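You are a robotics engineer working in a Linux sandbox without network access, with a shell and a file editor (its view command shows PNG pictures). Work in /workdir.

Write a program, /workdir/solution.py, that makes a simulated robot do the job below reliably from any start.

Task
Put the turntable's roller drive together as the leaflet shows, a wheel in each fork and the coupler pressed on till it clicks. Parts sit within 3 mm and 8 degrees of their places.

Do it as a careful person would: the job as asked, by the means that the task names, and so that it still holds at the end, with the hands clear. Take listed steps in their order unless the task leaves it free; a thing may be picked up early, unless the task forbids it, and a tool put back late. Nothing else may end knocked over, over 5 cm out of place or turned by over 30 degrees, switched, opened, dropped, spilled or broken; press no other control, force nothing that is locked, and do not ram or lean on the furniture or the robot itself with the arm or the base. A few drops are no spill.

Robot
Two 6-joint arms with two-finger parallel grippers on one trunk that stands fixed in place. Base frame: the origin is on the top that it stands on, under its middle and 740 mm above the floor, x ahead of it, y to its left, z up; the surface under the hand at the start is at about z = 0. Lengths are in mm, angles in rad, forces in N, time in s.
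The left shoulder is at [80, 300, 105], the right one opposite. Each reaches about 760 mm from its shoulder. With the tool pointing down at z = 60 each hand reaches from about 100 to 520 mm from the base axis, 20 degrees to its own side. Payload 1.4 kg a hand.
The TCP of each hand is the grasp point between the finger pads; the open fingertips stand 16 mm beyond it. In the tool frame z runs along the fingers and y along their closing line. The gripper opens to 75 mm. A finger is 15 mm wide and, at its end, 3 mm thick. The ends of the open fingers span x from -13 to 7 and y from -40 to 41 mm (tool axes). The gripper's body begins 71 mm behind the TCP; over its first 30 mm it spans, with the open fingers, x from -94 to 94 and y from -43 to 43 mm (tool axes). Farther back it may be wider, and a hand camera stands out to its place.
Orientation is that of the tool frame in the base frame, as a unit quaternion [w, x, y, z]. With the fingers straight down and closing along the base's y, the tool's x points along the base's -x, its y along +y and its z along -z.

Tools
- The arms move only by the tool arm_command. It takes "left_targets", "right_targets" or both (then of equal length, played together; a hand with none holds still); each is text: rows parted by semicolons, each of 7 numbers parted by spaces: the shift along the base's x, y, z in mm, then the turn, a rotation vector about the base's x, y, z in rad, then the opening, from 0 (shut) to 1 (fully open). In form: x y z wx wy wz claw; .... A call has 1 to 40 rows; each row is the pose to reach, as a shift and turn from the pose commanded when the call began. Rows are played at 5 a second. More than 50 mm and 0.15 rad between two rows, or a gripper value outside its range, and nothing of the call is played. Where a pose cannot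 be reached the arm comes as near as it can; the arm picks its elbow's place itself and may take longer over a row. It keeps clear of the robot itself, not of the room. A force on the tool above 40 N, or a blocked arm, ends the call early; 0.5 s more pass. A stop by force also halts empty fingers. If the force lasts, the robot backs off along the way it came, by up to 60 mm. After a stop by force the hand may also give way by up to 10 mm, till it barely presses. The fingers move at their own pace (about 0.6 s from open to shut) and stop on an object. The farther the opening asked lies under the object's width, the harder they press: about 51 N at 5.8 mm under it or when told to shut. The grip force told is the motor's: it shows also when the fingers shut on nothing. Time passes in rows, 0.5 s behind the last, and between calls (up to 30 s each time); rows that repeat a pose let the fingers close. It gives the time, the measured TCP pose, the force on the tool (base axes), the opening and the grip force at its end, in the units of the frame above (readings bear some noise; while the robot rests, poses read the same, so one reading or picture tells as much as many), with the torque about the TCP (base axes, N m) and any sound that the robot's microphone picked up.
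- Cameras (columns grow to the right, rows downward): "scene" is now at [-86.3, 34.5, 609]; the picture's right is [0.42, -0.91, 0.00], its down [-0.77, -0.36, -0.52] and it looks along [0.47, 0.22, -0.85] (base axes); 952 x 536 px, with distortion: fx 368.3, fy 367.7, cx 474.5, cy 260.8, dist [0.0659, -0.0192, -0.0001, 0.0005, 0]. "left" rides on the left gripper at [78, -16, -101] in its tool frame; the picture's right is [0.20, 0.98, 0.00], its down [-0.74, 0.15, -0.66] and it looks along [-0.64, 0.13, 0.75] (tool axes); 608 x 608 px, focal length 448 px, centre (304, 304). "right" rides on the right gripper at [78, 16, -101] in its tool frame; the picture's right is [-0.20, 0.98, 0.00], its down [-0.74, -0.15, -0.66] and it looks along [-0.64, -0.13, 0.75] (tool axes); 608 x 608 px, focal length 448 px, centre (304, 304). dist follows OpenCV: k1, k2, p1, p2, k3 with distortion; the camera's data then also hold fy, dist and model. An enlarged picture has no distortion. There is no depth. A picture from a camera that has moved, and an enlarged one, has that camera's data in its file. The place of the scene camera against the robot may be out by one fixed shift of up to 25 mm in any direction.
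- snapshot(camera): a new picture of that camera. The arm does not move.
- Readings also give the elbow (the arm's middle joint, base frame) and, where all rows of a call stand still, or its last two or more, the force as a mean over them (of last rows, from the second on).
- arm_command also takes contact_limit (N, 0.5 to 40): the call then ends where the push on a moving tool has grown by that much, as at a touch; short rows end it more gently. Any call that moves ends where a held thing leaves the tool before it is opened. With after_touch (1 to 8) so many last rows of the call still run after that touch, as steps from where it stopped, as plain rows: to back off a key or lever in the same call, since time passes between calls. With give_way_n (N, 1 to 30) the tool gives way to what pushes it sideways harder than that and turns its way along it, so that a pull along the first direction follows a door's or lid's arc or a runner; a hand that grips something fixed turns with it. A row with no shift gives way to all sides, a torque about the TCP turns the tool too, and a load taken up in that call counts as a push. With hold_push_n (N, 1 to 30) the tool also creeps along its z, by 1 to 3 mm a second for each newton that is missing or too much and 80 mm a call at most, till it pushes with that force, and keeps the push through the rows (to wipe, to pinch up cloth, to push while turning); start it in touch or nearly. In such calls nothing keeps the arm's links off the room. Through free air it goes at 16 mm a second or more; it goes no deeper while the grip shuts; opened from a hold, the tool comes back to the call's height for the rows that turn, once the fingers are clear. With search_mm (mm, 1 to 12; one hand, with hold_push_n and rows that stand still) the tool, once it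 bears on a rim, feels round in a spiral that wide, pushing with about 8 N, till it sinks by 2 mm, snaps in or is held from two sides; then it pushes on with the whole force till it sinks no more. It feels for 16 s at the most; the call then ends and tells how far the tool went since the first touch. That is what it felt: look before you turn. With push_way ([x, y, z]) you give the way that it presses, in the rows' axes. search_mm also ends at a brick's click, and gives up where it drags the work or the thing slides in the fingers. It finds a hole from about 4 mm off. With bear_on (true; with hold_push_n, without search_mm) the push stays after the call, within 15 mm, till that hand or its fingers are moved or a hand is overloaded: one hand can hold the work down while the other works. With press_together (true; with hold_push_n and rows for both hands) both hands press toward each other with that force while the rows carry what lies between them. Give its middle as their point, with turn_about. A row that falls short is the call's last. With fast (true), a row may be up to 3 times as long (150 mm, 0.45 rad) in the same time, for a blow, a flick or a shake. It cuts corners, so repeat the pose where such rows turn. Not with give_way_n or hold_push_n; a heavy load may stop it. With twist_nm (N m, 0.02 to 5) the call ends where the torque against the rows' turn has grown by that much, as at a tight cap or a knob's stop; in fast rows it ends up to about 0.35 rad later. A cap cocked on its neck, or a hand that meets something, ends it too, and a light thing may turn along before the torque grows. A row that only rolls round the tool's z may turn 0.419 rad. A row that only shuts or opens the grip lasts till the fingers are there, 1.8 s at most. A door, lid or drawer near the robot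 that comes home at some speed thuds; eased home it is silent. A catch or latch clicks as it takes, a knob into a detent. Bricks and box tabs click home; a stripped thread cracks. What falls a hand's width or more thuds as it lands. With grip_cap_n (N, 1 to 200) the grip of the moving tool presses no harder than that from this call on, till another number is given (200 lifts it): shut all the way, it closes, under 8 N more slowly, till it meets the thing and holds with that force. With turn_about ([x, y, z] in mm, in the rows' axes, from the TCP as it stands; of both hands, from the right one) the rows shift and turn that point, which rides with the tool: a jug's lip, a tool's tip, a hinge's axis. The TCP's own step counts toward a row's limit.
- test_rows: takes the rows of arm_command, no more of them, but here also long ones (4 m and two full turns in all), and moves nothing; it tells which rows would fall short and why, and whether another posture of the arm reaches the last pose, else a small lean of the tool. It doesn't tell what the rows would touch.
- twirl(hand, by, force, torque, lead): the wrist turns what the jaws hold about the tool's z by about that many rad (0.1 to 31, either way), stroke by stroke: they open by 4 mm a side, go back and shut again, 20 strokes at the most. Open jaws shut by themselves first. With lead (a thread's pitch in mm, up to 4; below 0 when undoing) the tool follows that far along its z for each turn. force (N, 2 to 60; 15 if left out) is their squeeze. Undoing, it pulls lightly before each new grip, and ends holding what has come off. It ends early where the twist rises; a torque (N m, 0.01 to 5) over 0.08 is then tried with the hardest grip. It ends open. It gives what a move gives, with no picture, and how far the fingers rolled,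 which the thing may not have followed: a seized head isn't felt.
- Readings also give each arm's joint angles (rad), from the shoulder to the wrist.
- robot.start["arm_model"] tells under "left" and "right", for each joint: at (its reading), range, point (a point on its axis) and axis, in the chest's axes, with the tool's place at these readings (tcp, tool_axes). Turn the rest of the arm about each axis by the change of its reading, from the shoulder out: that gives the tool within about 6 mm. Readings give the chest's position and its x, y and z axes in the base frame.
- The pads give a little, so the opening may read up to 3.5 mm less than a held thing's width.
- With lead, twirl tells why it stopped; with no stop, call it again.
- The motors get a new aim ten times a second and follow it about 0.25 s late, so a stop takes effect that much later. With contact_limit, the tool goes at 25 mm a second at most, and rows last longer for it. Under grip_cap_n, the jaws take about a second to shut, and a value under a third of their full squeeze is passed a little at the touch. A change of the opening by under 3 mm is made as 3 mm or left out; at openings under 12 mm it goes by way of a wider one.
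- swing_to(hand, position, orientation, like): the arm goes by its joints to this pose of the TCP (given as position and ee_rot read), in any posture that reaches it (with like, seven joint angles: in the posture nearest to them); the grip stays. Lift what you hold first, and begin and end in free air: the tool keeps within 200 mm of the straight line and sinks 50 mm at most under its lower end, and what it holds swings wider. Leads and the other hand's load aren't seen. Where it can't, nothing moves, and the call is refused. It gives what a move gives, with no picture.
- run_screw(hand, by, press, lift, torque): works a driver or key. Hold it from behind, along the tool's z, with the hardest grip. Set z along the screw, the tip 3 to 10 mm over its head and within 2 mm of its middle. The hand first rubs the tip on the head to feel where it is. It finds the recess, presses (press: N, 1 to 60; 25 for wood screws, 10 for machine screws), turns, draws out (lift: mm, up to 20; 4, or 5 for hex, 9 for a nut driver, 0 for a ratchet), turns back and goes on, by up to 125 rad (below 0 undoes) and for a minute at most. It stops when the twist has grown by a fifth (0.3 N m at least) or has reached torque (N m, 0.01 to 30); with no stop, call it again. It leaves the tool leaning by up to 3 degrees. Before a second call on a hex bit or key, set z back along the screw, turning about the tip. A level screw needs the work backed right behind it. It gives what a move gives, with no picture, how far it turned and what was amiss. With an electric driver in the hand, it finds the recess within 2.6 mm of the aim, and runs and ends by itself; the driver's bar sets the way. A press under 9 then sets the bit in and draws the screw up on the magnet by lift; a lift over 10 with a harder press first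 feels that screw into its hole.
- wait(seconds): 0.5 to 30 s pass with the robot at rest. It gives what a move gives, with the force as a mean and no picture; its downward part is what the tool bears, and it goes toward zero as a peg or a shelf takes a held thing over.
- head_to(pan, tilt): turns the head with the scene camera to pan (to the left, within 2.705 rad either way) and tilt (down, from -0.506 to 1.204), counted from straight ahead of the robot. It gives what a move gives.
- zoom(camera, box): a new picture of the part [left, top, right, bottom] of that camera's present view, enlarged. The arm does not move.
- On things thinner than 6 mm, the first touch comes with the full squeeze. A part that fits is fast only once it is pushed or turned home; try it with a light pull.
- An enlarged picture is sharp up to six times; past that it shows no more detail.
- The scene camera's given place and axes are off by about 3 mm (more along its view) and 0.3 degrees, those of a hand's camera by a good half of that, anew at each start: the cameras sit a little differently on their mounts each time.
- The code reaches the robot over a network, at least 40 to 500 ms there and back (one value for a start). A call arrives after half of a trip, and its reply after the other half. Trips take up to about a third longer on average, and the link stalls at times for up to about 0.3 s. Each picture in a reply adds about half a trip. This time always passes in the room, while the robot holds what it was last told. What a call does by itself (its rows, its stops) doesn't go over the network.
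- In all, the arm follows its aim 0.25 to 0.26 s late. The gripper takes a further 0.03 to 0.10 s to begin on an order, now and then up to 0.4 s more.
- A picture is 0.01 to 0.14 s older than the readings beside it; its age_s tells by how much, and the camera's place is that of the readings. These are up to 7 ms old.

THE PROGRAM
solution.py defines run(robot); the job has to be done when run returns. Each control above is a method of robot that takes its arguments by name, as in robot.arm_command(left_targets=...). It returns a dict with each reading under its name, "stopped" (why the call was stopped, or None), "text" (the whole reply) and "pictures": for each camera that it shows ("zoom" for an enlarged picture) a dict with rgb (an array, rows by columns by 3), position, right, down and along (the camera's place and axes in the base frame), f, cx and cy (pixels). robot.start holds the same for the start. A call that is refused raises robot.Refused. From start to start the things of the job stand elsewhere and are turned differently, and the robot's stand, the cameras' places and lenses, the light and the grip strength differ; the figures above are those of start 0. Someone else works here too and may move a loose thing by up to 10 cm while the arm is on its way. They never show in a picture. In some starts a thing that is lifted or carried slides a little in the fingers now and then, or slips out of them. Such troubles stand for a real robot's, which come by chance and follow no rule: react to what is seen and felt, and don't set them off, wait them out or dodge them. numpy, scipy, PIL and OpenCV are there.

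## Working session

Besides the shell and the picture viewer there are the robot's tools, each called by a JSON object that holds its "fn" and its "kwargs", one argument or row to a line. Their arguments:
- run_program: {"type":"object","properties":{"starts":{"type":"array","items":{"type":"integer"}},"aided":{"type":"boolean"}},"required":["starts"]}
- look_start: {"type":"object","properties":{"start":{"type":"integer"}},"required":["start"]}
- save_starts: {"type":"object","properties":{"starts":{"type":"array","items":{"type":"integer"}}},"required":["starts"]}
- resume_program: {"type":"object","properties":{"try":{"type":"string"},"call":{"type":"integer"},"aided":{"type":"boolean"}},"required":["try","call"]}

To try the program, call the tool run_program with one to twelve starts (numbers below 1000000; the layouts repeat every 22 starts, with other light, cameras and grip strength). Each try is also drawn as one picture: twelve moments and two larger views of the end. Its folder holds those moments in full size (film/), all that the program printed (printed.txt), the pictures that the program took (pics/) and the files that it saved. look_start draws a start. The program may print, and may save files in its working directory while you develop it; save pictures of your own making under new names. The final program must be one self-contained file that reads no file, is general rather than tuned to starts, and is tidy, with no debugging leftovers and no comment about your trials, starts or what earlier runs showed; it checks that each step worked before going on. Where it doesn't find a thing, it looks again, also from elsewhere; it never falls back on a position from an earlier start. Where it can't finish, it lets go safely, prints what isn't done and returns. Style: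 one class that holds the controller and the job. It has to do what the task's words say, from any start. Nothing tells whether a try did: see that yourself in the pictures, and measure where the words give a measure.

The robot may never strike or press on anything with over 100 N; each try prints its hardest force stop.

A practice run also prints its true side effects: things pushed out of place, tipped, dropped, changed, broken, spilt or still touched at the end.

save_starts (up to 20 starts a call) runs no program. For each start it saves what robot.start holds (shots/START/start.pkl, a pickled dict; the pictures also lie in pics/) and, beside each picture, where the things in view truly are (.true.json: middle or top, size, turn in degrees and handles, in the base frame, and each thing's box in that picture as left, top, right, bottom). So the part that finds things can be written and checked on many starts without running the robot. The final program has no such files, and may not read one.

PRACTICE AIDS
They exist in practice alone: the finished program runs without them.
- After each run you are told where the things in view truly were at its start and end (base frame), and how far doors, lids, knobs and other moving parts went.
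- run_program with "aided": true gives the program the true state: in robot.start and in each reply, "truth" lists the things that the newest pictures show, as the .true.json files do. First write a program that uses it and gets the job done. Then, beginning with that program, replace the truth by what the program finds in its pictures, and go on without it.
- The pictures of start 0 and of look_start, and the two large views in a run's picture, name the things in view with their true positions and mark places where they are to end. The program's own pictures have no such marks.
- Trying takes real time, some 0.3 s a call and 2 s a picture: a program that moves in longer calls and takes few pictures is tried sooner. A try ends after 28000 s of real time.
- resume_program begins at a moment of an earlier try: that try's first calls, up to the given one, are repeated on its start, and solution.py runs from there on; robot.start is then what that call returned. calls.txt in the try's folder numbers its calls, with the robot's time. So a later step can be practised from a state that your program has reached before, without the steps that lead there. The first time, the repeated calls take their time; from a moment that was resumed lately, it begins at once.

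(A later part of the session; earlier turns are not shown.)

```bash
cd /workdir; ls; wc -l src/* dev/*.py; cat src/a_geometry.py src/b_vision.py
```

```text
dev
pics
runs
shots
solution.py
src
start0
   154 src/a_geometry.py
   224 src/b_vision.py
   125 src/c_arms.py
   171 src/d_control.py
   132 src/e_seeing.py
   258 src/f_job.py
     9 dev/cat.py
    19 dev/col.py
    43 dev/deck.py
    51 dev/deck2.py
     7 dev/ed.py
    46 dev/fing.py
    19 dev/fric.py
    59 dev/geo.py
    44 dev/geo2.py
    47 dev/geo3.py
    96 dev/hooks.py
     7 dev/j.py
  1064 dev/job.py
    39 dev/kin.py
    33 dev/lib0.py
    12 dev/rep.py
    21 dev/scn.py
    22 dev/shift.py
    41 dev/t_plan.py
    39 dev/t_scene.py
    12 dev/tab.py
    12 dev/tau.py
    73 dev/vis.py
  2879 total
"""Puts the turntable's roller drive together: guide over the boss, a wheel in each fork, coupler on the shaft.

The scene camera finds the parts. Every grasp and every insertion is then steered by the hand's own camera,
which measures the held part and its place from the same spot, by fitting their outlines to its pictures.
Lengths are in mm, forces in N; a pose is a 4x4 matrix, in the base frame unless its name says otherwise.
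"""
from itertools import product
from types import SimpleNamespace as Record

import cv2
import numpy as np
from numpy.linalg import inv, norm
from scipy.spatial.transform import Rotation


# ---------------------------------------------------------------- poses

def frame(rotation, at=(0, 0, 0)):
    """The pose, or stack of poses, with this rotation matrix and origin."""
    rotation, at = np.asarray(rotation, float), np.asarray(at, float)
    pose = np.zeros(np.broadcast_shapes(rotation.shape[:-2], at.shape[:-1]) + (4, 4))
    pose[..., :3, :3], pose[..., :3, 3], pose[..., 3, 3] = rotation, at, 1
    return pose


def shift(x=0, y=0, z=0):
    return frame(np.eye(3), np.stack(np.broadcast_arrays(x, y, z), -1))


def turn(axis, degrees):
    """A turn, or a stack of turns, about "x", "y" or "z"."""
    vector = np.multiply.outer(np.radians(degrees), np.eye(3)["xyz".index(axis)])
    return frame(Rotation.from_rotvec(vector).as_matrix())


def carry(pose, points):
    return points @ np.swapaxes(pose[..., :3, :3], -1, -2) + pose[..., None, :3, 3]


def difference(goal, pose):
    """The shift and the rotation vector that take `pose` to `goal`."""
    rotation = goal[..., :3, :3] @ np.swapaxes(pose[..., :3, :3], -1, -2)
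    return np.concatenate([goal[..., :3, 3] - pose[..., :3, 3], Rotation.from_matrix(rotation).as_rotvec()], -1)


def moved(pose, step):
    """The pose after a shift and a turn about its own origin."""
    return frame(Rotation.from_rotvec(step[3:]).as_matrix() @ pose[:3, :3], pose[:3, 3] + step[:3])


def pairs(first, second):
    """Every pose of the first stack followed by every pose of the second."""
    return (np.reshape(first, (-1, 1, 4, 4)) @ second).reshape(-1, 4, 4)


def angle(cosine):
    return np.degrees(np.arccos(np.clip(cosine, -1, 1)))


def heading(pose):
    return np.degrees(np.arctan2(pose[1, 0], pose[0, 0]))


# ---------------------------------------------------------------- shapes, each a list of convex solids

def block(xs, ys, zs):
    return np.array(list(product(xs, ys, zs)), float)


def lathe(*profile, sides=40):
    """The solid that the (radius, height) points sweep round z."""
    around = np.arange(sides) * 2 * np.pi / sides
    return np.vstack([np.c_[r * np.cos(around), r * np.sin(around), np.full(sides, z)] for r, z in profile])


def placed(poses, solids):
    return [carry(pose, solid) for pose in np.reshape(poses, (-1, 4, 4)) for solid in solids]


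def guide_arm():
    solids = [block((18, 72), (-5.8, 5.8), (2.1, 7.05))]
    solids += [block((70.55, 89.35), (side * 10.8, side * 13.45), (2.1, 4.2)) for side in (1, -1)]
    for bar in ((70.55, 73.85), (86.05, 89.35)):
        solids.append(block(bar, (-10.4, 10.4), (2.1, 7.8)))
        prong = np.vstack([block(bar, (2.65, 6.85), (7, 12.25)), block(bar, (4.25, 6.85), (14.7,))])
        solids += [prong, prong * (1, -1, 1)]
    return solids


def fingers(opening):
    """Both fingers, in the tool's frame."""
    sections = [np.array([[back, inner, z], [front, inner, z], [ridge, outer, z], [.6 * back + .1 * ridge, outer, z]])
                for z, back, front, ridge, inner, outer in
                ((16, -5.8, 6.3, 4.75, 0, 2.5), (15, -7.4, 7, 5.45, 0, 3), (-10.8, -29.3, 8.5, 5.9, .6, 7.25),
                 (-45, -60, 11, 8.4, 3.1, 19.1), (-70, -65, 13, 5.1, 3.1, 30.4))]
    return [(np.vstack(sections[a:b]) + (0, opening / 2, 0)) * (1, side, 1)
            for side in (1, -1) for a, b in ((0, 3), (2, 4), (3, 5))]


THIRDS = turn("z", [0, 120, 240])
DOWN = turn("y", 180)
FLOOR = 34                          # the floor of the plinth's dish, over the table
PINCH = shift(0.5, 0, 11.5)         # where a held part's origin lies, in the tool's frame
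LOBE = np.vstack([block((0,), (-2.5, 2.5), (10, 17.8)), block((15,), (-4.8, 4.8), (10, 17.8))])
STUB = lathe((2.25, 5.3), (2.25, 10.25), (1.95, 10.55), sides=16)

# A kind of thing: `skin` lists its solids by tone, `blob` gives the radii of its core and of the ring of
# background round it, and `rests` the ways in which it can lie. A part's origin is where the fingers pinch it.
GUIDE = Record(
    name="roller guide", width=39.9, axis="z", tone="brown", blob=(19, 34), likeness=THIRDS,
    reach=90, tip_floor=9.5, spread=(0.5, 0.3, 0.3), stages=((32, (3, 3, 3)), (19, (1.2, 1.2, 2))),
    skin=[("brown", placed(shift(z=-13), [lathe((19.85, 0), (19.85, 15.45), (19.35, 15.95))]
                           + placed(THIRDS, guide_arm())))],
    rests=turn("z", np.arange(0, 120, 5)))
WHEEL = Record(
    name="wheel", width=22, axis="x", tone="black", blob=(7, 22), likeness=turn("z", [0, 180]),
    reach=12, tip_floor=2.5, spread=(1.2, 90, 2), stages=((26, (2.5, 2.5, 3)), (16.5, (0.45, 1.2, 1.6))),
    skin=[("black", placed(turn("y", 90), [lathe((10, -5.32), (11, -4.32), (11, 4.32), (10, 5.32))])),
          ("cream", placed(turn("y", 90), [STUB])), ("cream", placed(turn("y", -90), [STUB]))],
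    rests=np.vstack([turn("z", np.arange(0, 180, 20)), turn("z", np.arange(0, 360, 30)) @ turn("y", 56)]))
COUPLER = Record(
    name="coupler", width=34, axis="z", tone="yellow", blob=(13, 30), likeness=THIRDS,
    reach=18, tip_floor=2, spread=(1.2, 2, 2), stages=((22, (2.5, 2.5, 3)), (12.5, (0.55, 0.55, 1.6))),
    skin=[("yellow", placed(shift(z=-7), [lathe((16.7, 0), (17, .3), (17, 10.7), (16.7, 11))]
                            + placed(THIRDS, [LOBE])))],
    rests=np.vstack([pairs(turn("y", [0, 180]), turn("z", np.arange(0, 120, 20))),
                     pairs(turn("z", np.arange(0, 360, 30)) @ turn("y", 90), turn("z", [0, 60]))]))
PLINTH = Record(
    name="plinth",
    skin=[("inside", [lathe((75, 0), sides=120)]), ("track", [lathe((85, -.01), sides=120)]),
          ("white", [block(np.linspace(-115, 115, 12), np.linspace(-115, 115, 12), (2, 4.8))])],
    rests=turn("z", np.arange(0, 90, 9)))
LEAFLET = Record(
    name="leaflet",
    skin=[("white", [np.vstack([block((x,), np.linspace(-210, 210, 9), (z,))
                                for x, z in zip(np.linspace(0, 152, 6), np.linspace(0, 263, 6))]),
                     block((0, 192), np.linspace(-210, 210, 9), (0,))])])


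def solids_of(kind):
    return [solid for _, solids in kind.skin for solid in solids]


def underside(kind, pose):
    """The height of the thing's lowest point."""
    return carry(pose, np.vstack(solids_of(kind)))[..., 2].min(-1)


def squared(wheel, up):
    """The same wheel, spun about its axle till its z points as nearly along `up` as it can."""
    axle = wheel[:3, 0]
    across = np.cross(up, axle) / norm(np.cross(up, axle))
    return frame(np.c_[axle, across, np.cross(axle, across)], wheel[:3, 3])


# ---------------------------------------------------------------- pictures

CELL = 3
TABLE_GRID = np.moveaxis(np.mgrid[-200:800:CELL, -850:850:CELL, :1][..., 0], 0, -1).astype(float)


def colours(rgb):
    """Warmth, greenness and lightness, as logarithms, so that a shadow changes only the last."""
    red, green, blue = np.moveaxis(np.log(rgb + 4.0), -1, 0)
    return red - blue, green - (red + blue) / 2, (red + green + blue) / 3


def make_view(picture, camera, white):
    """A picture ready for measuring. Each tone is an image that rises by 1 or more on what has that colour."""
    rgb, middle = picture["rgb"], np.array([picture["cx"], picture["cy"]]) - 0.5
    hidden = np.zeros(rgb.shape[:2], np.uint8)
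    if "dist" in picture:
        lens, ideal = (np.array([[picture["f"], 0, middle[0]], [0, picture[fy], middle[1]], [0, 0, 1]])
                       for fy in ("fy", "f"))
        rgb, lit = (cv2.undistort(image, lens, np.array(picture["dist"]), None, ideal) for image in (rgb, hidden + 255))
        hidden[lit < 255] = 1
    rgb = cv2.GaussianBlur(rgb.astype(np.float32), (0, 0), 0.8)
    warm, green, light = colours(rgb)
    warm, green = cv2.GaussianBlur(warm, (0, 0), 0.7) - float(white[0]), green - float(white[1])
    track = (warm - 0.6 * light) / 0.2
    tones = {"brown": np.clip(warm / 0.5, -0.2, 1.4), "yellow": np.clip((warm + 2 * green - 0.5) / 0.6, -0.3, 1.3),
             "black": -light / 0.6 - np.abs(warm + 0.05) / 0.35, "cream": light / 0.6,
             "white": light / 1.5 - np.abs(warm) / 0.5, "track": track, "inside": -track, "blue": -warm / 0.57}
    return Record(camera=camera, focal=picture["f"], middle=middle, bulge=picture.get("dist", [0])[0],
                  rgb=rgb, tones=tones, hidden=hidden)


def in_camera(view, points):
    return (points - view.camera[:3, 3]) @ view.camera[:3, :3]


def project(view, points):
    local = in_camera(view, points)
    return local[..., :2] / np.maximum(local[..., 2:], 1) * view.focal + view.middle


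def magnification(view, pose):
    """Pixels to the mm at that place."""
    return view.focal / max(in_camera(view, pose[:3, 3])[2], 60)


def sample(image, pixels, outside=None):
    """The image at these pixels; beyond its border, `outside` or else the nearest value."""
    if not pixels.size:
        return np.zeros(pixels.shape[:-1] + image.shape[2:], image.dtype)
    border = dict(borderMode=cv2.BORDER_REPLICATE) if outside is None else dict(borderValue=outside)
    grid = np.clip(pixels, -3e4, 3e4).astype(np.float32).reshape(len(pixels), -1, 2)
    return cv2.remap(image, grid, None, cv2.INTER_LINEAR, **border).reshape(pixels.shape[:-1] + image.shape[2:])


def hulls(view, solids, pose):
    """For each solid, the corners of its outline, as points of the solid and as pixels."""
    for solid in solids:
        solid = solid[in_camera(view, carry(pose, solid))[:, 2] > 25]
        if len(solid) > 2:
            pixels = project(view, carry(pose, solid))
            order = cv2.convexHull(pixels.astype(np.float32), returnPoints=False)[:, 0]
            yield solid[order], pixels[order]


def shadow(view, solids, pose, margin=0):
    """The pixels that the solids cover, widened by a margin in mm."""
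    mask, width = np.zeros_like(view.hidden), int(2 * margin * magnification(view, pose))
    for _, pixels in hulls(view, solids, pose):
        corners = np.round(pixels * 16).astype(np.int32)
        cv2.fillConvexPoly(mask, corners, 1, shift=4)
        if width:
            cv2.polylines(mask, [corners], True, 1, width, shift=4)
    return mask


def without(view, solids, pose, margin=1):
    """The view with these solids marked as hiding what is behind them."""
    return Record(**{**vars(view), "hidden": view.hidden | shadow(view, solids, pose, margin)})


def outline(view, kind, pose, spacing=4):
    """For each tone of the thing: points on the visible outline, and the outward normals in the picture."""
    hidden, found = view.hidden, []
    for tone, solids in sorted(kind.skin, key=lambda part: norm(in_camera(view, carry(pose, part[1][0]).mean(0)))):
        points, normals = [np.zeros((0, 3))], [np.zeros((0, 2))]
        for corners, pixels in hulls(view, solids, pose):
            sides, ahead = np.roll(pixels, -1, 0) - pixels, np.roll(corners, -1, 0) - corners
            lengths = norm(sides, axis=1) + 1e-9
            along = np.arange(spacing / 2, lengths.sum(), spacing)
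            side = np.searchsorted(np.cumsum(lengths), along)
            points.append(corners[side] + ahead[side] * (1 - (np.cumsum(lengths)[side] - along) / lengths[side])[:, None])
            normals.append(sides[side, ::-1] * (1, -1) / lengths[side, None])
        points, normals = np.vstack(points), np.vstack(normals)
        pixels, own = project(view, carry(pose, points)), shadow(view, solids, pose)
        shown = sample(hidden, pixels, outside=1) == 0
        points, normals, pixels = points[shown], normals[shown], pixels[shown]
        free = (sample(own | view.hidden, pixels[:, None] + normals[:, None] * [[2], [4]], outside=1) == 0).all(1)
        found.append((tone, points[free], normals[free]))
        if kind is not PLINTH:
            hidden = hidden | own
    return found


def strength(tone, rise):
    """How well a rise of the tone suits an edge. The track is faint, so that a steep rise is something else."""
    return np.minimum(rise, 2.6 - rise if tone in ("track", "inside") else 1.3).clip(-1, 1.3)


def edges(view, tone, pixels, normals, reach):
    """How far along each normal the thing's edge lies, to a fraction of a pixel, and whether there is one."""
    steps = np.arange(-reach - 3, reach + 4.0)
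    total = np.cumsum(sample(view.tones[tone], pixels[:, None] + steps[:, None] * normals[:, None]), 1)
    total = np.c_[np.zeros(len(total)), total]
    rise = (total[:, 3:-4] - total[:, :-7] - total[:, 7:] + total[:, 4:-3]) / 3
    peak = rise >= cv2.dilate(rise, np.ones((1, 7)))
    score = np.where(peak, strength(tone, rise), -1)
    best = np.argmax(score * np.exp(-0.5 * (steps[3:-3] / reach) ** 2), 1)
    offset, across = steps[3:-3][best], np.arange(-3, 3.1, 0.5)
    for _ in range(2):
        profile = sample(view.rgb, pixels[:, None] + (offset[:, None] + across)[..., None] * normals[:, None])
        profile = profile - profile[:, -2:].mean(1, keepdims=True)
        jump = profile[:, :2].mean(1, keepdims=True)
        share = (profile * jump).sum(2) / ((jump ** 2).sum(2) + 1e-6)
        offset = offset + np.clip((share.clip(0, 1).mean(1) - 0.5) * 6.5, -1.5, 1.5)
    return offset, score[np.arange(len(best)), best] > 0.4


def fit(views, kind, pose, slack, tilt, reach=3.0):
    """Moves the pose till the thing's outline lies on the edges in the views.

    `slack` (mm) and `tilt` (degrees) tell how far the pose may be off, along and about its own axes.
    Returns the pose and the share of the outline that the pictures bear out."""
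    axes = np.kron(np.eye(2), pose[:3, :3])
    spread = np.r_[np.broadcast_to(slack, 3), np.radians(np.broadcast_to(tilt, 3))]
    prior, guess = axes @ np.diag(spread ** -2.0) @ axes.T, pose
    for span in (reach, reach, reach / 2, reach / 3, min(reach / 4, 0.7), 0.5):
        marks, count = [], 0
        for view in views:
            pixel_span = max(2, int(span * magnification(view, pose)))
            for tone, points, normals in outline(view, kind, pose):
                if len(points):
                    pixels = project(view, carry(pose, points))
                    offset, good = edges(view, tone, pixels, normals, pixel_span)
                    marks.append((view, points[good], (pixels + offset[:, None] * normals)[good], normals[good],
                                  max(0.7, pixel_span / 4)))
                    count += len(points)
        if sum(len(mark[1]) for mark in marks) < 10:
            return guess, 0.0
        for _ in range(4):
            rows, misses, weights = [], [], []
            for view, points, targets, normals, tolerance in marks:
                points = carry(pose, points)
                local = in_camera(view, points)
                slope = np.c_[normals, -(normals * local[:, :2]).sum(1) / local[:, 2]] * view.focal / local[:, 2:]
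                slope = slope @ view.camera[:3, :3].T
                rows.append(np.c_[slope, np.cross(points - pose[:3, 3], slope)])
                misses.append(((targets - project(view, points)) * normals).sum(1))
                weights.append(1 / (1 + (misses[-1] / tolerance) ** 2))
            rows, misses, weights = np.vstack(rows), np.concatenate(misses), np.concatenate(weights)
            weighted = rows.T * weights * min(8, 200 / len(rows))
            pose = moved(pose, np.linalg.solve(weighted @ rows + prior,
                                               weighted @ misses + prior @ difference(guess, pose)))
    return pose, (weights > 0.4).sum() / count


def match(view, kind, poses, span, step):
    """Slides each pose over the level round it; returns them at their best places, the best first."""
    slide = np.arange(-span, span + step / 2, step)
    slides = block(slide, slide, (0,))
    results = []
    for pose in poses:
        total, scale = np.zeros(len(slides)), magnification(view, pose)
        parts = outline(view, kind, pose, max(2, step * scale))
        for tone, points, normals in parts:
            pixels = project(view, carry(pose, points) + slides[:, None])
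            inner, outer = (sample(view.tones[tone], pixels + side * max(1.2, 0.8 * step * scale) * normals)
                            for side in (-1, 1))
            total += (strength(tone, inner - outer) * (sample(view.hidden, pixels, outside=1) == 0)).sum(1)
        count = sum(len(points) for _, points, _ in parts)
        results.append((total.max() / (count + 5), shift(*slides[total.argmax()]) @ pose))
    return [pose for _, pose in sorted(results, key=lambda result: -result[0])]


def resting(kind, x, y, level):
    """The poses in which the thing can lie at that place."""
    return shift(x, y, level - (0 if kind is PLINTH else underside(kind, kind.rests))) @ kind.rests


def recognise(views, kind, place, level, span):
    """The pose of a thing that lies within `span` of the place, and how well the pictures bear it out."""
    step = max(1.5, span / 8)
    trials = match(views[-1], kind, resting(kind, place[0], place[1], level), span, step)[:4]
    return max((fit(views, kind, pose, 8, 6, 2 * step) for pose in trials), key=lambda result: result[1])


def plan_view(view, tone, height):
    """The tone and its visibility on a grid over the table, as if all that is seen lay at that height."""
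    pixels = project(view, TABLE_GRID + (0, 0, height))
    return sample(view.tones[tone], pixels), np.float32(sample(view.hidden, pixels, outside=1) == 0)


def blobs(view, kind, level):
    """Places on that level where a patch of the part's tone and size stands alone, the clearest first."""
    tone, shown = plan_view(view, kind.tone, level + 10)
    core, ring = kind.blob
    x, y = np.mgrid[-45:46:CELL, -45:46:CELL]
    radius, sector = np.hypot(x, y), np.floor(np.arctan2(y, x) * 3 / np.pi) % 6

    def mean(image, area):
        kernel = np.float32(area / area.sum())
        cover = cv2.filter2D(shown, -1, kernel)
        return np.where(cover > 0.4, cv2.filter2D(image * shown, -1, kernel) / np.maximum(cover, 0.4), np.nan)

    band = np.abs(radius - ring) <= 1.5 * CELL
    inner = mean(tone, radius <= core)
    contrast = np.nan_to_num(inner - mean(tone, band))
    alone = np.nan_to_num(inner - np.fmax.reduce([mean(tone, band & (sector == k)) for k in range(6)]))
    peaks = (contrast > 0.4) & (contrast >= cv2.dilate(contrast, np.ones((2 * core // CELL + 1,) * 2)))
    if level == 0:
        peaks &= mean(plan_view(view, "blue", 10)[0], band) > 0.3
    return (TABLE_GRID[peaks] + (0, 0, level + 10))[np.argsort(-(alone + 0.2 * contrast)[peaks])]
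```

```bash
cd /workdir; cat src/c_arms.py src/d_control.py
```

```text
# ---------------------------------------------------------------- arms

JOINTS = [0, 1, 3, 4, 5, 6]
FRICTION_LAG = np.array([4.5, 10, 9, 9.5, 9, 6]) / 1000        # rad, by which a moving joint trails its command
FULL_OPENING = 75
HOVER = 50

# Obstacles are upright boxes: a pose, the half sizes, and a radius by which the box grows sideways.
MAST = [(shift(z=40), (0, 0, 40), 62), (shift(z=90), (0, 0, 17), 40), (turn("y", -8), (0, 0, 650), 22)]
ARM_BASES = [(shift(60, y, 70), (0, 0, 70), 48) for y in (300, -300)]


def make_arm(start, side):
    """An arm's kinematics and its state.

    A posture is its joint readings plus their estimated errors, `bias`; `trim` is added to commands against sag."""
    model, picture = start["arm_model"][side], start["pictures"][side]
    axes, chest = np.array(model["axis"])[JOINTS], np.array(start["chest position"])
    tool = frame(Rotation.from_quat(np.roll(start[side + "_ee_rot"], -1)).as_matrix(), start[side + "_position"])
    return Record(side=side, axes=axes / norm(axes, axis=1)[:, None], points=np.array(model["point"])[JOINTS] + chest,
                  zero=np.array(model["at"])[JOINTS], limits=np.array(model["range"])[JOINTS].T,
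                  tool=frame(Rotation.from_matrix(np.transpose(model["tool_axes"])).as_matrix(), model["tcp"] + chest),
                  eye=inv(tool) @ camera_pose(picture), calibrated=False,
                  bias=np.zeros(6), trim=np.array([0, -0.004, 0, 0, 0, 0]), doubt=np.eye(6) * np.radians(1.5) ** 2,
                  reading=None, command=None, width=FULL_OPENING, opening=FULL_OPENING, load=None)


def camera_pose(picture):
    axes = np.transpose([picture["right"], picture["down"], picture["along"]])
    return frame(Rotation.from_matrix(axes).as_matrix(), picture["position"])


def links(arm, postures):
    """How each link has moved from where the arm's model has it."""
    frames = [np.eye(4)]
    for axis, point, change in zip(arm.axes, arm.points, np.transpose(postures - arm.zero)):
        rotation = Rotation.from_rotvec(np.multiply.outer(change, axis)).as_matrix()
        frames.append(frames[-1] @ frame(rotation, point - rotation @ point))
    return frames[1:]


def posture_of(arm):
    return arm.reading + arm.bias


def tool_of(arm, postures=None):
    return links(arm, posture_of(arm) if postures is None else postures)[-1] @ arm.tool


def jacobian(arm, frames, point):
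    """The shift and turn of a point that rides with the tool, for a turn of each joint."""
    columns = []
    for link, axis, pivot in zip(frames, arm.axes, arm.points):
        axis = link[..., :3, :3] @ axis
        columns.append(np.concatenate([np.cross(axis, point - carry(link, pivot[None])[..., 0, :]), axis], -1))
    return np.stack(columns, -1)


def solve(arm, tools, postures=None):
    """Postures for a stack of tool poses, and by how much each falls short (a degree counts as 3.5 mm)."""
    low, high = arm.limits + arm.bias + [[0.03], [-0.03]]
    if postures is None:
        out = carry(tools, np.array([[-44.0, 0, 0]]))[:, 0] - arm.points[0]
        bearing = np.arctan2(out[:, 1], out[:, 0])
        roll = (np.arctan2(-tools[:, 0, 1], tools[:, 1, 1]) - bearing + np.pi) % (2 * np.pi) - np.pi
        postures = np.c_[-bearing, np.tile([0.5, 1.5, 1.1, np.pi / 2], (len(tools), 1)), roll]
    scale = np.r_[1, 1, 1, 200, 200, 200]
    for _ in range(15):
        postures = np.clip(postures, low, high)
        frames = links(arm, postures)
        now = frames[-1] @ arm.tool
        miss = difference(tools, now) * scale
        if np.abs(miss).max() < 0.02:
            break
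        slopes = jacobian(arm, frames, now[:, :3, 3]) * scale[:, None]
        back = np.swapaxes(slopes, 1, 2)
        step = np.linalg.solve(back @ slopes + 10 * np.eye(6), back @ miss[..., None])[..., 0]
        postures = postures + step / np.maximum(1, np.abs(step).max(1, keepdims=True) / 0.5)
    return np.clip(postures, low, high), norm(miss, axis=1)


def miss_of(arm, goal, leeway):
    """How far the pinch is from its goal, in units of the leeway along the tool's axes."""
    pinch = tool_of(arm) @ PINCH
    miss = difference(goal @ PINCH, pinch)
    return np.hypot(norm(miss[:3] @ pinch[:3, :3] / leeway), norm(miss[3:]) / 0.06)


def arm_spheres(arm, postures):
    """Spheres that cover the gripper's body, its camera, the wrist and the forearm: centres and radii."""
    frames = links(arm, postures)
    hand = np.array([(x, y, -86, 26) for x in (-72, -44, -16) for y in (-24, 24)]
                    + [(-44, 0, -125, 33), (-44, 0, -165, 33), (30, 0, -108, 14), (*arm.eye[:3, 3], 19)])
    forearm = arm.points[2] + np.outer([0.2, 0.45, 0.7, 1], arm.points[3] - arm.points[2])
    centres = [carry(frames[5] @ arm.tool, hand[:, :3]), carry(frames[3], arm.points[4:5] + 12 * arm.axes[4]),
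               carry(frames[2], forearm)]
    return np.concatenate(centres, -2), np.r_[hand[:, 3], 38, 70, 60, 50, 42]


def finger_points(opening):
    """Points along the fingers' edges, in the tool's frame."""
    corners = np.vstack(fingers(opening))
    return np.unique(np.vstack([corners] + [piece[-4:] * share + piece[-8:-4] * (1 - share)
                                            for piece in fingers(opening) for share in (0.33, 0.67)]), axis=0)


def gaps(points, obstacles):
    """Each point's distance from the nearest obstacle."""
    nearest = np.inf
    for pose, half, radius in obstacles:
        beyond = np.maximum(np.abs((points - pose[:3, 3]) @ pose[:3, :3]) - half, 0)
        sideways = np.maximum(np.hypot(beyond[..., 0], beyond[..., 1]) - radius, 0)
        nearest = np.minimum(nearest, np.hypot(sideways, beyond[..., 2]))
    return nearest


def skew(kind, held):
    """By how many degrees a part, posed in the tool's frame, is turned from the way in which it is best held."""
    return angle(np.abs(held[..., 0, 0]) if kind is WHEEL else -held[..., 2, 2])


def lean(tools):
    return angle(-tools[..., 2, 2])


STEPS = [(GUIDE, 0), (WHEEL, 0), (WHEEL, 1), (WHEEL, 2), (COUPLER, 0)]
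GRIP_FORCE = 25


class Assembler:
    """The controller and the job. A step that goes wrong raises RuntimeError and is tried afresh."""

    def __init__(self, robot):
        self.robot = robot
        self.arms = [make_arm(robot.start, side) for side in ("left", "right")]
        self.main = self.arms[0]
        self.white = {}
        for camera, picture in robot.start["pictures"].items():
            warm, green, _ = colours(cv2.blur(picture["rgb"], (5, 5)))
            known, tint = (warm < np.percentile(warm, 20), 0.58) if camera == "scene" else (np.s_[540:600, 150:500], 0.06)
            self.white[camera] = np.median(warm[known]) + tint, np.median(green[known])
        self.scene_error = np.eye(4)
        self.plinth = self.leaflet = self.guide = None
        self.seated = {}
        self.read(robot.start)

    # ------------------------------------------------------------ moving

    def read(self, reply):
        for arm in self.arms:
            arm.reading = np.array(reply[arm.side + "_joint angles"])[JOINTS]
            arm.width = reply[arm.side + "_grip_width"]

    def play(self, arm, commands, **options):
        """Sends joint commands as rows, and returns the reply."""
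        if arm.command is None:
            here = tool_of(arm, arm.reading)
            self.read(self.robot.swing_to(
                hand=arm.side, position=here[:3, 3].tolist(), like=np.insert(arm.reading, 2, 0).tolist(),
                orientation=np.roll(Rotation.from_matrix(here[:3, :3]).as_quat(), 1).tolist()))
            arm.command = solve(arm, here[None], arm.reading[None])[0][0]
        rows = difference(tool_of(arm, commands), tool_of(arm, arm.command))
        text = "; ".join(" ".join(f"{value:.5f}" for value in (*row, arm.opening / FULL_OPENING)) for row in rows)
        reply = self.robot.arm_command(**{arm.side + "_targets": text}, **options)
        self.read(reply)
        arm.command = None if reply["stopped"] or "hold_push_n" in options else commands[-1]
        if arm.load and arm.width < arm.load.kind.width - 6:
            name, arm.load = arm.load.kind.name, None
            raise RuntimeError(f"the {name} slipped out of the fingers")
        return reply

    def drive(self, arm, postures):
        for first in range(0, len(postures), 40):
            reply = self.play(arm, postures[first:first + 40] - arm.bias + arm.trim)
            if reply["stopped"]:
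                raise RuntimeError(f"the {arm.side} arm was stopped: {reply['stopped']}")

    def follow(self, arm, postures, pace=12):
        """Moves through the postures at `pace` mm a row. Each joint's command leads it by what friction holds back."""
        path = [posture_of(arm)]
        for posture in postures:
            step = difference(tool_of(arm, posture), tool_of(arm, path[-1]))
            rows = max(norm(step[:3]) / pace, norm(step[3:]) / 0.08, np.abs(posture - path[-1]).max() / 0.08)
            path += list(np.linspace(path[-1], posture, int(rows) + 2)[1:])
        self.drive(arm, path[1:] + np.clip(np.diff(path, axis=0) / 0.001, -1, 1) * FRICTION_LAG)

    def posture_for(self, arm, goal):
        postures, short = solve(arm, goal[None], posture_of(arm)[None])
        if short[0] > 10:
            raise RuntimeError(f"the {arm.side} arm cannot reach its goal")
        return postures[0]

    def ease(self, arm, goal):
        """A slow, short move with a slight tremor that dies away, so that friction leaves no joint short of its aim.

        Returns what the joints still lack."""
        end = self.posture_for(arm, goal)
        rows = int(norm((goal - tool_of(arm))[:3, 3]) / 0.8) + 1
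        path = np.vstack([np.linspace(posture_of(arm), end, rows + 1)[1:], np.tile(end, (11, 1))])
        tremor = np.r_[np.full(rows, 2.8), np.linspace(2.8, 0.3, 10), 0] * (-1) ** np.arange(rows + 11)
        self.drive(arm, path + np.outer(tremor, FRICTION_LAG * (1, 1, -1, 1, 1, 1)))
        return end - posture_of(arm)

    def reach(self, arm, goal, leeway):
        """A straight move through free air, eased in if the readings put the pinch outside the leeway of its goal."""
        if miss_of(arm, goal, (4, 4, 4)) > 1:
            self.follow(arm, [self.posture_for(arm, goal)])
        if miss_of(arm, goal, leeway) > 1:
            lack = self.ease(arm, goal)
            arm.trim = np.clip(arm.trim + 0.5 * lack, -0.02, 0.02)

    def rise(self, arm, height):
        self.follow(arm, solve(arm, shift(z=[height]) @ tool_of(arm), posture_of(arm)[None])[0])

    def grip(self, arm, opening, **options):
        arm.opening = opening
        self.play(arm, np.tile(arm.reading if arm.command is None else arm.command, (2, 1)), **options)

    # ------------------------------------------------------------ planning

    def crowding(self, arm, postures, opening, passing=False):
        """How near the arm comes to things in each posture: 0 with room to spare, 1 in touch."""
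        tips = finger_points(opening)
        obstacles = MAST + ARM_BASES + [(shift(z=22 * passing - 500), (2000, 2000, 500), 0)]
        if self.plinth is not None:
            base = shift(*self.plinth[:2, 3]) @ turn("z", heading(self.plinth))
            obstacles += [(base, (115, 115, FLOOR), 0), (base, (0, 0, FLOOR + 25), 12)]
            obstacles += [(base, (0, 0, FLOOR + 22), 110), (base, (0, 0, FLOOR + 34), 20)] * passing
        if self.leaflet is not None:
            obstacles.append((self.leaflet @ turn("y", 30) @ shift(60, 0, 152), (65, 215, 157), 0))
        for other in self.arms:
            if other is not arm:
                obstacles += [(shift(*centre), (0, 0, radius), radius)
                              for centre, radius in zip(*arm_spheres(other, posture_of(other)))]
        if arm.load and passing:
            tips = np.vstack([tips, carry(arm.load.held, np.vstack(solids_of(arm.load.kind))[::7])])
        centres, radii = arm_spheres(arm, postures)
        margins = 16 if passing else np.interp(tips[:, 2], (-30, 10), (12, 2))
        return np.maximum((1 - gaps(carry(tool_of(arm, postures), tips), obstacles) / margins).max(1),
                          (1 - (gaps(centres, obstacles) - radii) / 26).max(1)).clip(0)

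    def rate(self, arm, tools, opening, hover=HOVER):
        """How awkward it is to come down on each tool pose (infinite if impossible), and the postures above them."""
        low, short = solve(arm, tools)
        high, short_above = solve(arm, shift(z=hover) @ tools, low)
        costs = np.full(len(tools), np.inf)
        fine = (short < 0.5) & (short_above < 10)
        if fine.any():
            low = low[fine]
            play = np.abs(low[:, None] - arm.bias - arm.limits).min((1, 2))
            crowd = self.crowding(arm, np.vstack([low, high[fine]]), opening).reshape(2, -1).max(0)
            cost = lean(tools[fine]) ** 2 / 20 + 60 * crowd ** 2 + 200 * (0.2 - play).clip(0) + low[:, 5] ** 2
            costs[fine] = np.where((crowd < 0.62) & (play > 0.06), cost, np.inf)
        return costs, high

    def travel(self, arm, goal):
        """Goes to a posture by the shortest clear route, rising and drawing the hand in as far as that takes."""
        ends = np.array([posture_of(arm), goal])
        tools = tool_of(arm, ends)
        out = carry(tools, np.array([[-44.0, 0, -165]]))[:, 0] - arm.points[0]
        radii = norm(out[:, :2], axis=1)
        routes = []
        for extra, radius, rolls in product((0, 20, 45, 75), (1000, 320, 250, 190), ((0, 1), (0, 0), (1, 1))):
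            up = shift(z=np.maximum(tools[:, 2, 3], tools[:, 2, 3].min() + extra) - tools[:, 2, 3]) @ tools
            inward = np.minimum(radius / radii - 1, 0)
            routes.append(np.vstack([up, shift(*(out[:, :2] * inward[:, None]).T) @ up]))
        count = len(routes)
        vias = solve(arm, np.vstack(routes), np.tile(ends, (2 * count, 1)))[0].reshape(count, 4, 6)
        vias[1::3, 3, 5], vias[2::3, 2, 5] = vias[1::3, 2, 5], vias[2::3, 3, 5]
        corners = np.concatenate([np.tile(ends[0], (count, 1, 1)), vias[:, [0, 2, 3, 1]], np.tile(goal, (count, 1, 1))], 1)
        shares = np.r_[np.linspace(0, 1, 3)[1:], np.linspace(1, 2, 7)[1:], np.linspace(2, 3, 13)[1:],
                       np.linspace(3, 4, 7)[1:], np.linspace(4, 5, 3)[1:]]
        blend = np.array([np.interp(shares, range(6), row) for row in np.eye(6)]).T
        paths = (blend @ corners).reshape(-1, 6)
        poses = tool_of(arm, paths)
        poses[:, 2, 3] = (tool_of(arm, corners.reshape(-1, 6))[:, 2, 3].reshape(count, 6) @ blend.T).ravel()
        paths = solve(arm, poses, paths)[0].reshape(count, -1, 6)
        crowd = self.crowding(arm, paths[:, 1:-2].reshape(-1, 6), arm.width, passing=True).reshape(count, -1).max(1)
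        length = np.abs(np.diff(corners, axis=1)) @ (1, 1, 1, 0.5, 0.5, 0.3)
        best = np.argmin(length.sum(1) + 12 * crowd ** 2)
        if crowd[best] > 0.85:
            raise RuntimeError(f"the {arm.side} arm has no clear route")
        route = [ends[0]]
        for posture in paths[best]:
            if np.abs(posture - route[-1]).max() > 0.04:
                route.append(posture)
        self.follow(arm, route[1:-1] + [goal], pace=18 if arm.load else 35)

    def park(self, arm, bearing=0):
        """Draws the hand in, on a bearing in degrees that counts outward from straight ahead."""
        spot = shift(*arm.points[0, :2]) @ turn("z", [bearing * np.sign(arm.points[0, 1])]) @ shift(190, 0, 125)
        goal = solve(arm, spot @ DOWN)[0][0]
        if np.abs(goal - posture_of(arm)).max() > 0.1:
            self.travel(arm, goal)
```

```bash
cd /workdir; cat src/e_seeing.py
```

```text
    # ------------------------------------------------------------ looking

    def picture(self, arm=None, box=None):
        """A view from an arm's camera, in which its fingers count as hiding things, or else from the scene camera."""
        camera = arm.side if arm else "scene"
        reply = self.robot.zoom(camera=camera, box=box) if box else self.robot.snapshot(camera=camera)
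        picture = reply["pictures"]["zoom" if box else camera]
        if not arm:
            return make_view(picture, self.scene_error @ camera_pose(picture), self.white[camera])
        view = make_view(picture, tool_of(arm) @ arm.eye, self.white[camera])
        view = without(view, [block((-40, 40), (19, 40), (50,))], view.camera, 0)
        return without(view, fingers(arm.width), tool_of(arm)) if arm.calibrated else view

    def close_up(self, view, arm, place, radius):
        """An enlarged view of what lies within the radius of a place in the view."""
        size = np.array(view.hidden.shape[::-1])
        half = np.clip(radius * magnification(view, shift(*place)), size[1] / 12, size[1] / 2) * size / size[1]
        middle = project(view, place) - view.middle
        middle = middle * (1 + view.bulge * (middle ** 2).sum() / view.focal ** 2) + view.middle
        middle = np.clip(middle, half, size - half)
        return self.picture(arm, [int(value) for value in (*(middle - half), *(middle + half))])

    def calibrate(self, arm):
        """Finds where the hand's camera truly sits, from its view of the open fingers."""
        tool, view = tool_of(arm), self.picture(arm)
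        views = [view, self.close_up(view, arm, carry(tool, np.array([[-5.0, 0, 0]]))[0], 50)]
        seen, support = fit(views, Record(skin=[("black", fingers(arm.width))]), tool, 2, 0.1, reach=4)
        if support < 0.4:
            raise RuntimeError(f"the {arm.side} camera does not make out the fingers")
        arm.eye, arm.calibrated = inv(seen) @ tool @ arm.eye, True

    def learn(self, arm, pose, too_high, spread):
        """Corrects the joint readings by a thing that is known to lie level; returns the correction for its pose.

        `spread` tells how exactly its height (mm) and its slopes about its own x and y (degrees) were measured."""
        before = tool_of(arm)
        slopes = jacobian(arm, links(arm, posture_of(arm)), pose[:3, 3])
        slopes = np.vstack([slopes[2], pose[:3, :2].T @ slopes[3:]])
        miss = np.r_[-too_high, pose[:3, :2].T @ np.cross(pose[:3, 2], (0, 0, 1))]
        doubt = arm.doubt + np.eye(6) * np.radians(0.1) ** 2
        noise = np.diag(np.r_[spread[0], np.radians(spread[1:])] ** 2)
        gain = doubt @ slopes.T @ inv(slopes @ doubt @ slopes.T + noise)
        arm.bias, arm.doubt = arm.bias + gain @ miss, doubt - gain @ slopes @ doubt
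        return tool_of(arm) @ inv(before)

    def see_plinth(self, arm, search=False):
        """Measures the plinth, and the guide on it, with the hand's camera; returns the view."""
        view = self.picture(arm)
        bare = without(view, solids_of(arm.load.kind), tool_of(arm) @ arm.load.held, 3) if arm.load else view
        pose, support = (self.plinth, 0) if search else fit([bare], PLINTH, self.plinth, 4, 1.5, reach=4)
        if support < 0.55:
            trials = match(bare, PLINTH, shift(z=np.arange(-15, 16, 5)) @ self.plinth, 40, 2.5)[:3]
            pose, support = max((fit([bare], PLINTH, trial, 8, 4, reach=8) for trial in trials), key=lambda r: r[1])
            if support < 0.45:
                self.plinth = None
                raise RuntimeError("the plinth is not where it was seen")
        correction = self.learn(arm, pose, pose[2, 3] - FLOOR, (0.3, 0.15, 0.15))
        view.camera = bare.camera = correction @ view.camera
        self.plinth = correction @ pose
        return view

    def supports(self, view):
        """The table and the plinth's top, each with a view in which all else is hidden, the seated parts too."""
        if self.leaflet is not None:
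            view = without(view, solids_of(LEAFLET), self.leaflet, 8)
        for (kind, _), seat in self.seated.items():
            if kind != GUIDE.name:
                view = without(view, [lathe((14, -12), (14, 12))], shift(*(self.plinth @ seat)[:3, 3]), 2)
        top = shadow(view, solids_of(PLINTH)[2:], self.plinth)
        return [(0, Record(**{**vars(view), "hidden": view.hidden | top})),
                (FLOOR, Record(**{**vars(view), "hidden": view.hidden | (1 - top)}))]

    def spot(self, kind, view, arm=None, near=None):
        """The pose of a loose part of that kind in the view, or None."""
        places = [place for level, part in self.supports(view) for place in blobs(part, kind, level)[:4 if level == 0 else 2]]
        if near is not None:
            places = sorted((place for place in places if norm(place[:2] - near[:2]) < 150),
                            key=lambda place: norm(place[:2] - near[:2]))
        for place in places:
            close = self.close_up(view, arm, place, kind.reach + 20)
            pose, support = recognise([close], kind, place, place[2] - 10, 12)
            if support > 0.62:
                return pose
        return None

    def lookouts(self):
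        """Views, and the arms that take them: first as things stand, then with head and arms turned this way and that."""
        yield self.picture(), None
        bearings = ((0, 0), (-45, -45)) if self.plinth is None else ((50, 0), (-50, 0), (0, -45), (95, -90), (-95, 0))
        for own, other in bearings:
            for arm in sorted(self.arms, key=lambda arm: arm is self.main):
                self.park(arm, own if arm is self.main else other)
            if self.plinth is not None:
                yield self.picture(self.main), self.main
            for pan in np.array([0.6, -0.6]) * np.sign(self.main.points[0, 1]):
                self.read(self.robot.head_to(pan=pan, tilt=1.05))
                yield self.picture(), None

    def find_plinth(self):
        """Finds the plinth and the leaflet behind it, and has the nearer arm take a close look."""
        for view, _ in self.lookouts():
            trials = [pose for y in (-280, 0, 280) for pose in match(view, PLINTH, resting(PLINTH, 300, y, FLOOR), 150, 6)[:2]]
            pose, support = max((fit([view], PLINTH, trial, 25, (0.3, 0.3, 8), reach=8) for trial in trials), key=lambda r: r[1])
            if support > 0.55:
                break
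        else:
            raise RuntimeError("the plinth is not to be seen")
        drop = shift(z=FLOOR - pose[2, 3])
        self.scene_error, view.camera, pose = drop @ self.scene_error, drop @ view.camera, drop @ pose
        bare = without(view, solids_of(PLINTH), pose, 5)
        trials = [trial for y in (-80, 40, 160) for trial in
                  match(bare, LEAFLET, shift(pose[0, 3] + 190, pose[1, 3] + y) @ turn("z", np.arange(-60, 61, 6)), 66, 6)[:2]]
        self.leaflet = max((fit([bare], LEAFLET, trial, (10, 30, 0.5), (0.3, 0.3, 5), reach=8) for trial in trials),
                           key=lambda r: r[1])[0]
        self.plinth = pose = pose @ turn("z", 90 * round((heading(self.leaflet) - heading(pose)) / 90))
        arm = self.main = min(self.arms, key=lambda arm: norm(arm.points[0, :2] - pose[:2, 3]))
        self.visit(arm, pairs(shift(*pose[:2, 3], 105), turn("z", np.arange(0, 360, 15))) @ shift(-20) @ DOWN, 25)
        if not arm.calibrated:
            self.calibrate(arm)
        self.see_plinth(arm, search=True)
        slip = shift(*(self.plinth - pose)[:2, 3])
        self.scene_error, self.leaflet = slip @ self.scene_error, slip @ self.leaflet

    def find(self, kind):
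        """Looks for a loose part, with the scene camera and then with the hands' cameras."""
        for view, arm in self.lookouts():
            pose = self.spot(kind, view, arm)
            if pose is not None:
                ray, height = pose[:3, 3] - view.camera[:3, 3], underside(kind, pose)
                return shift(*(ray * (FLOOR * (height > FLOOR / 2) - height) / ray[2])) @ pose
        raise RuntimeError(f"no loose {kind.name} is to be seen")
```

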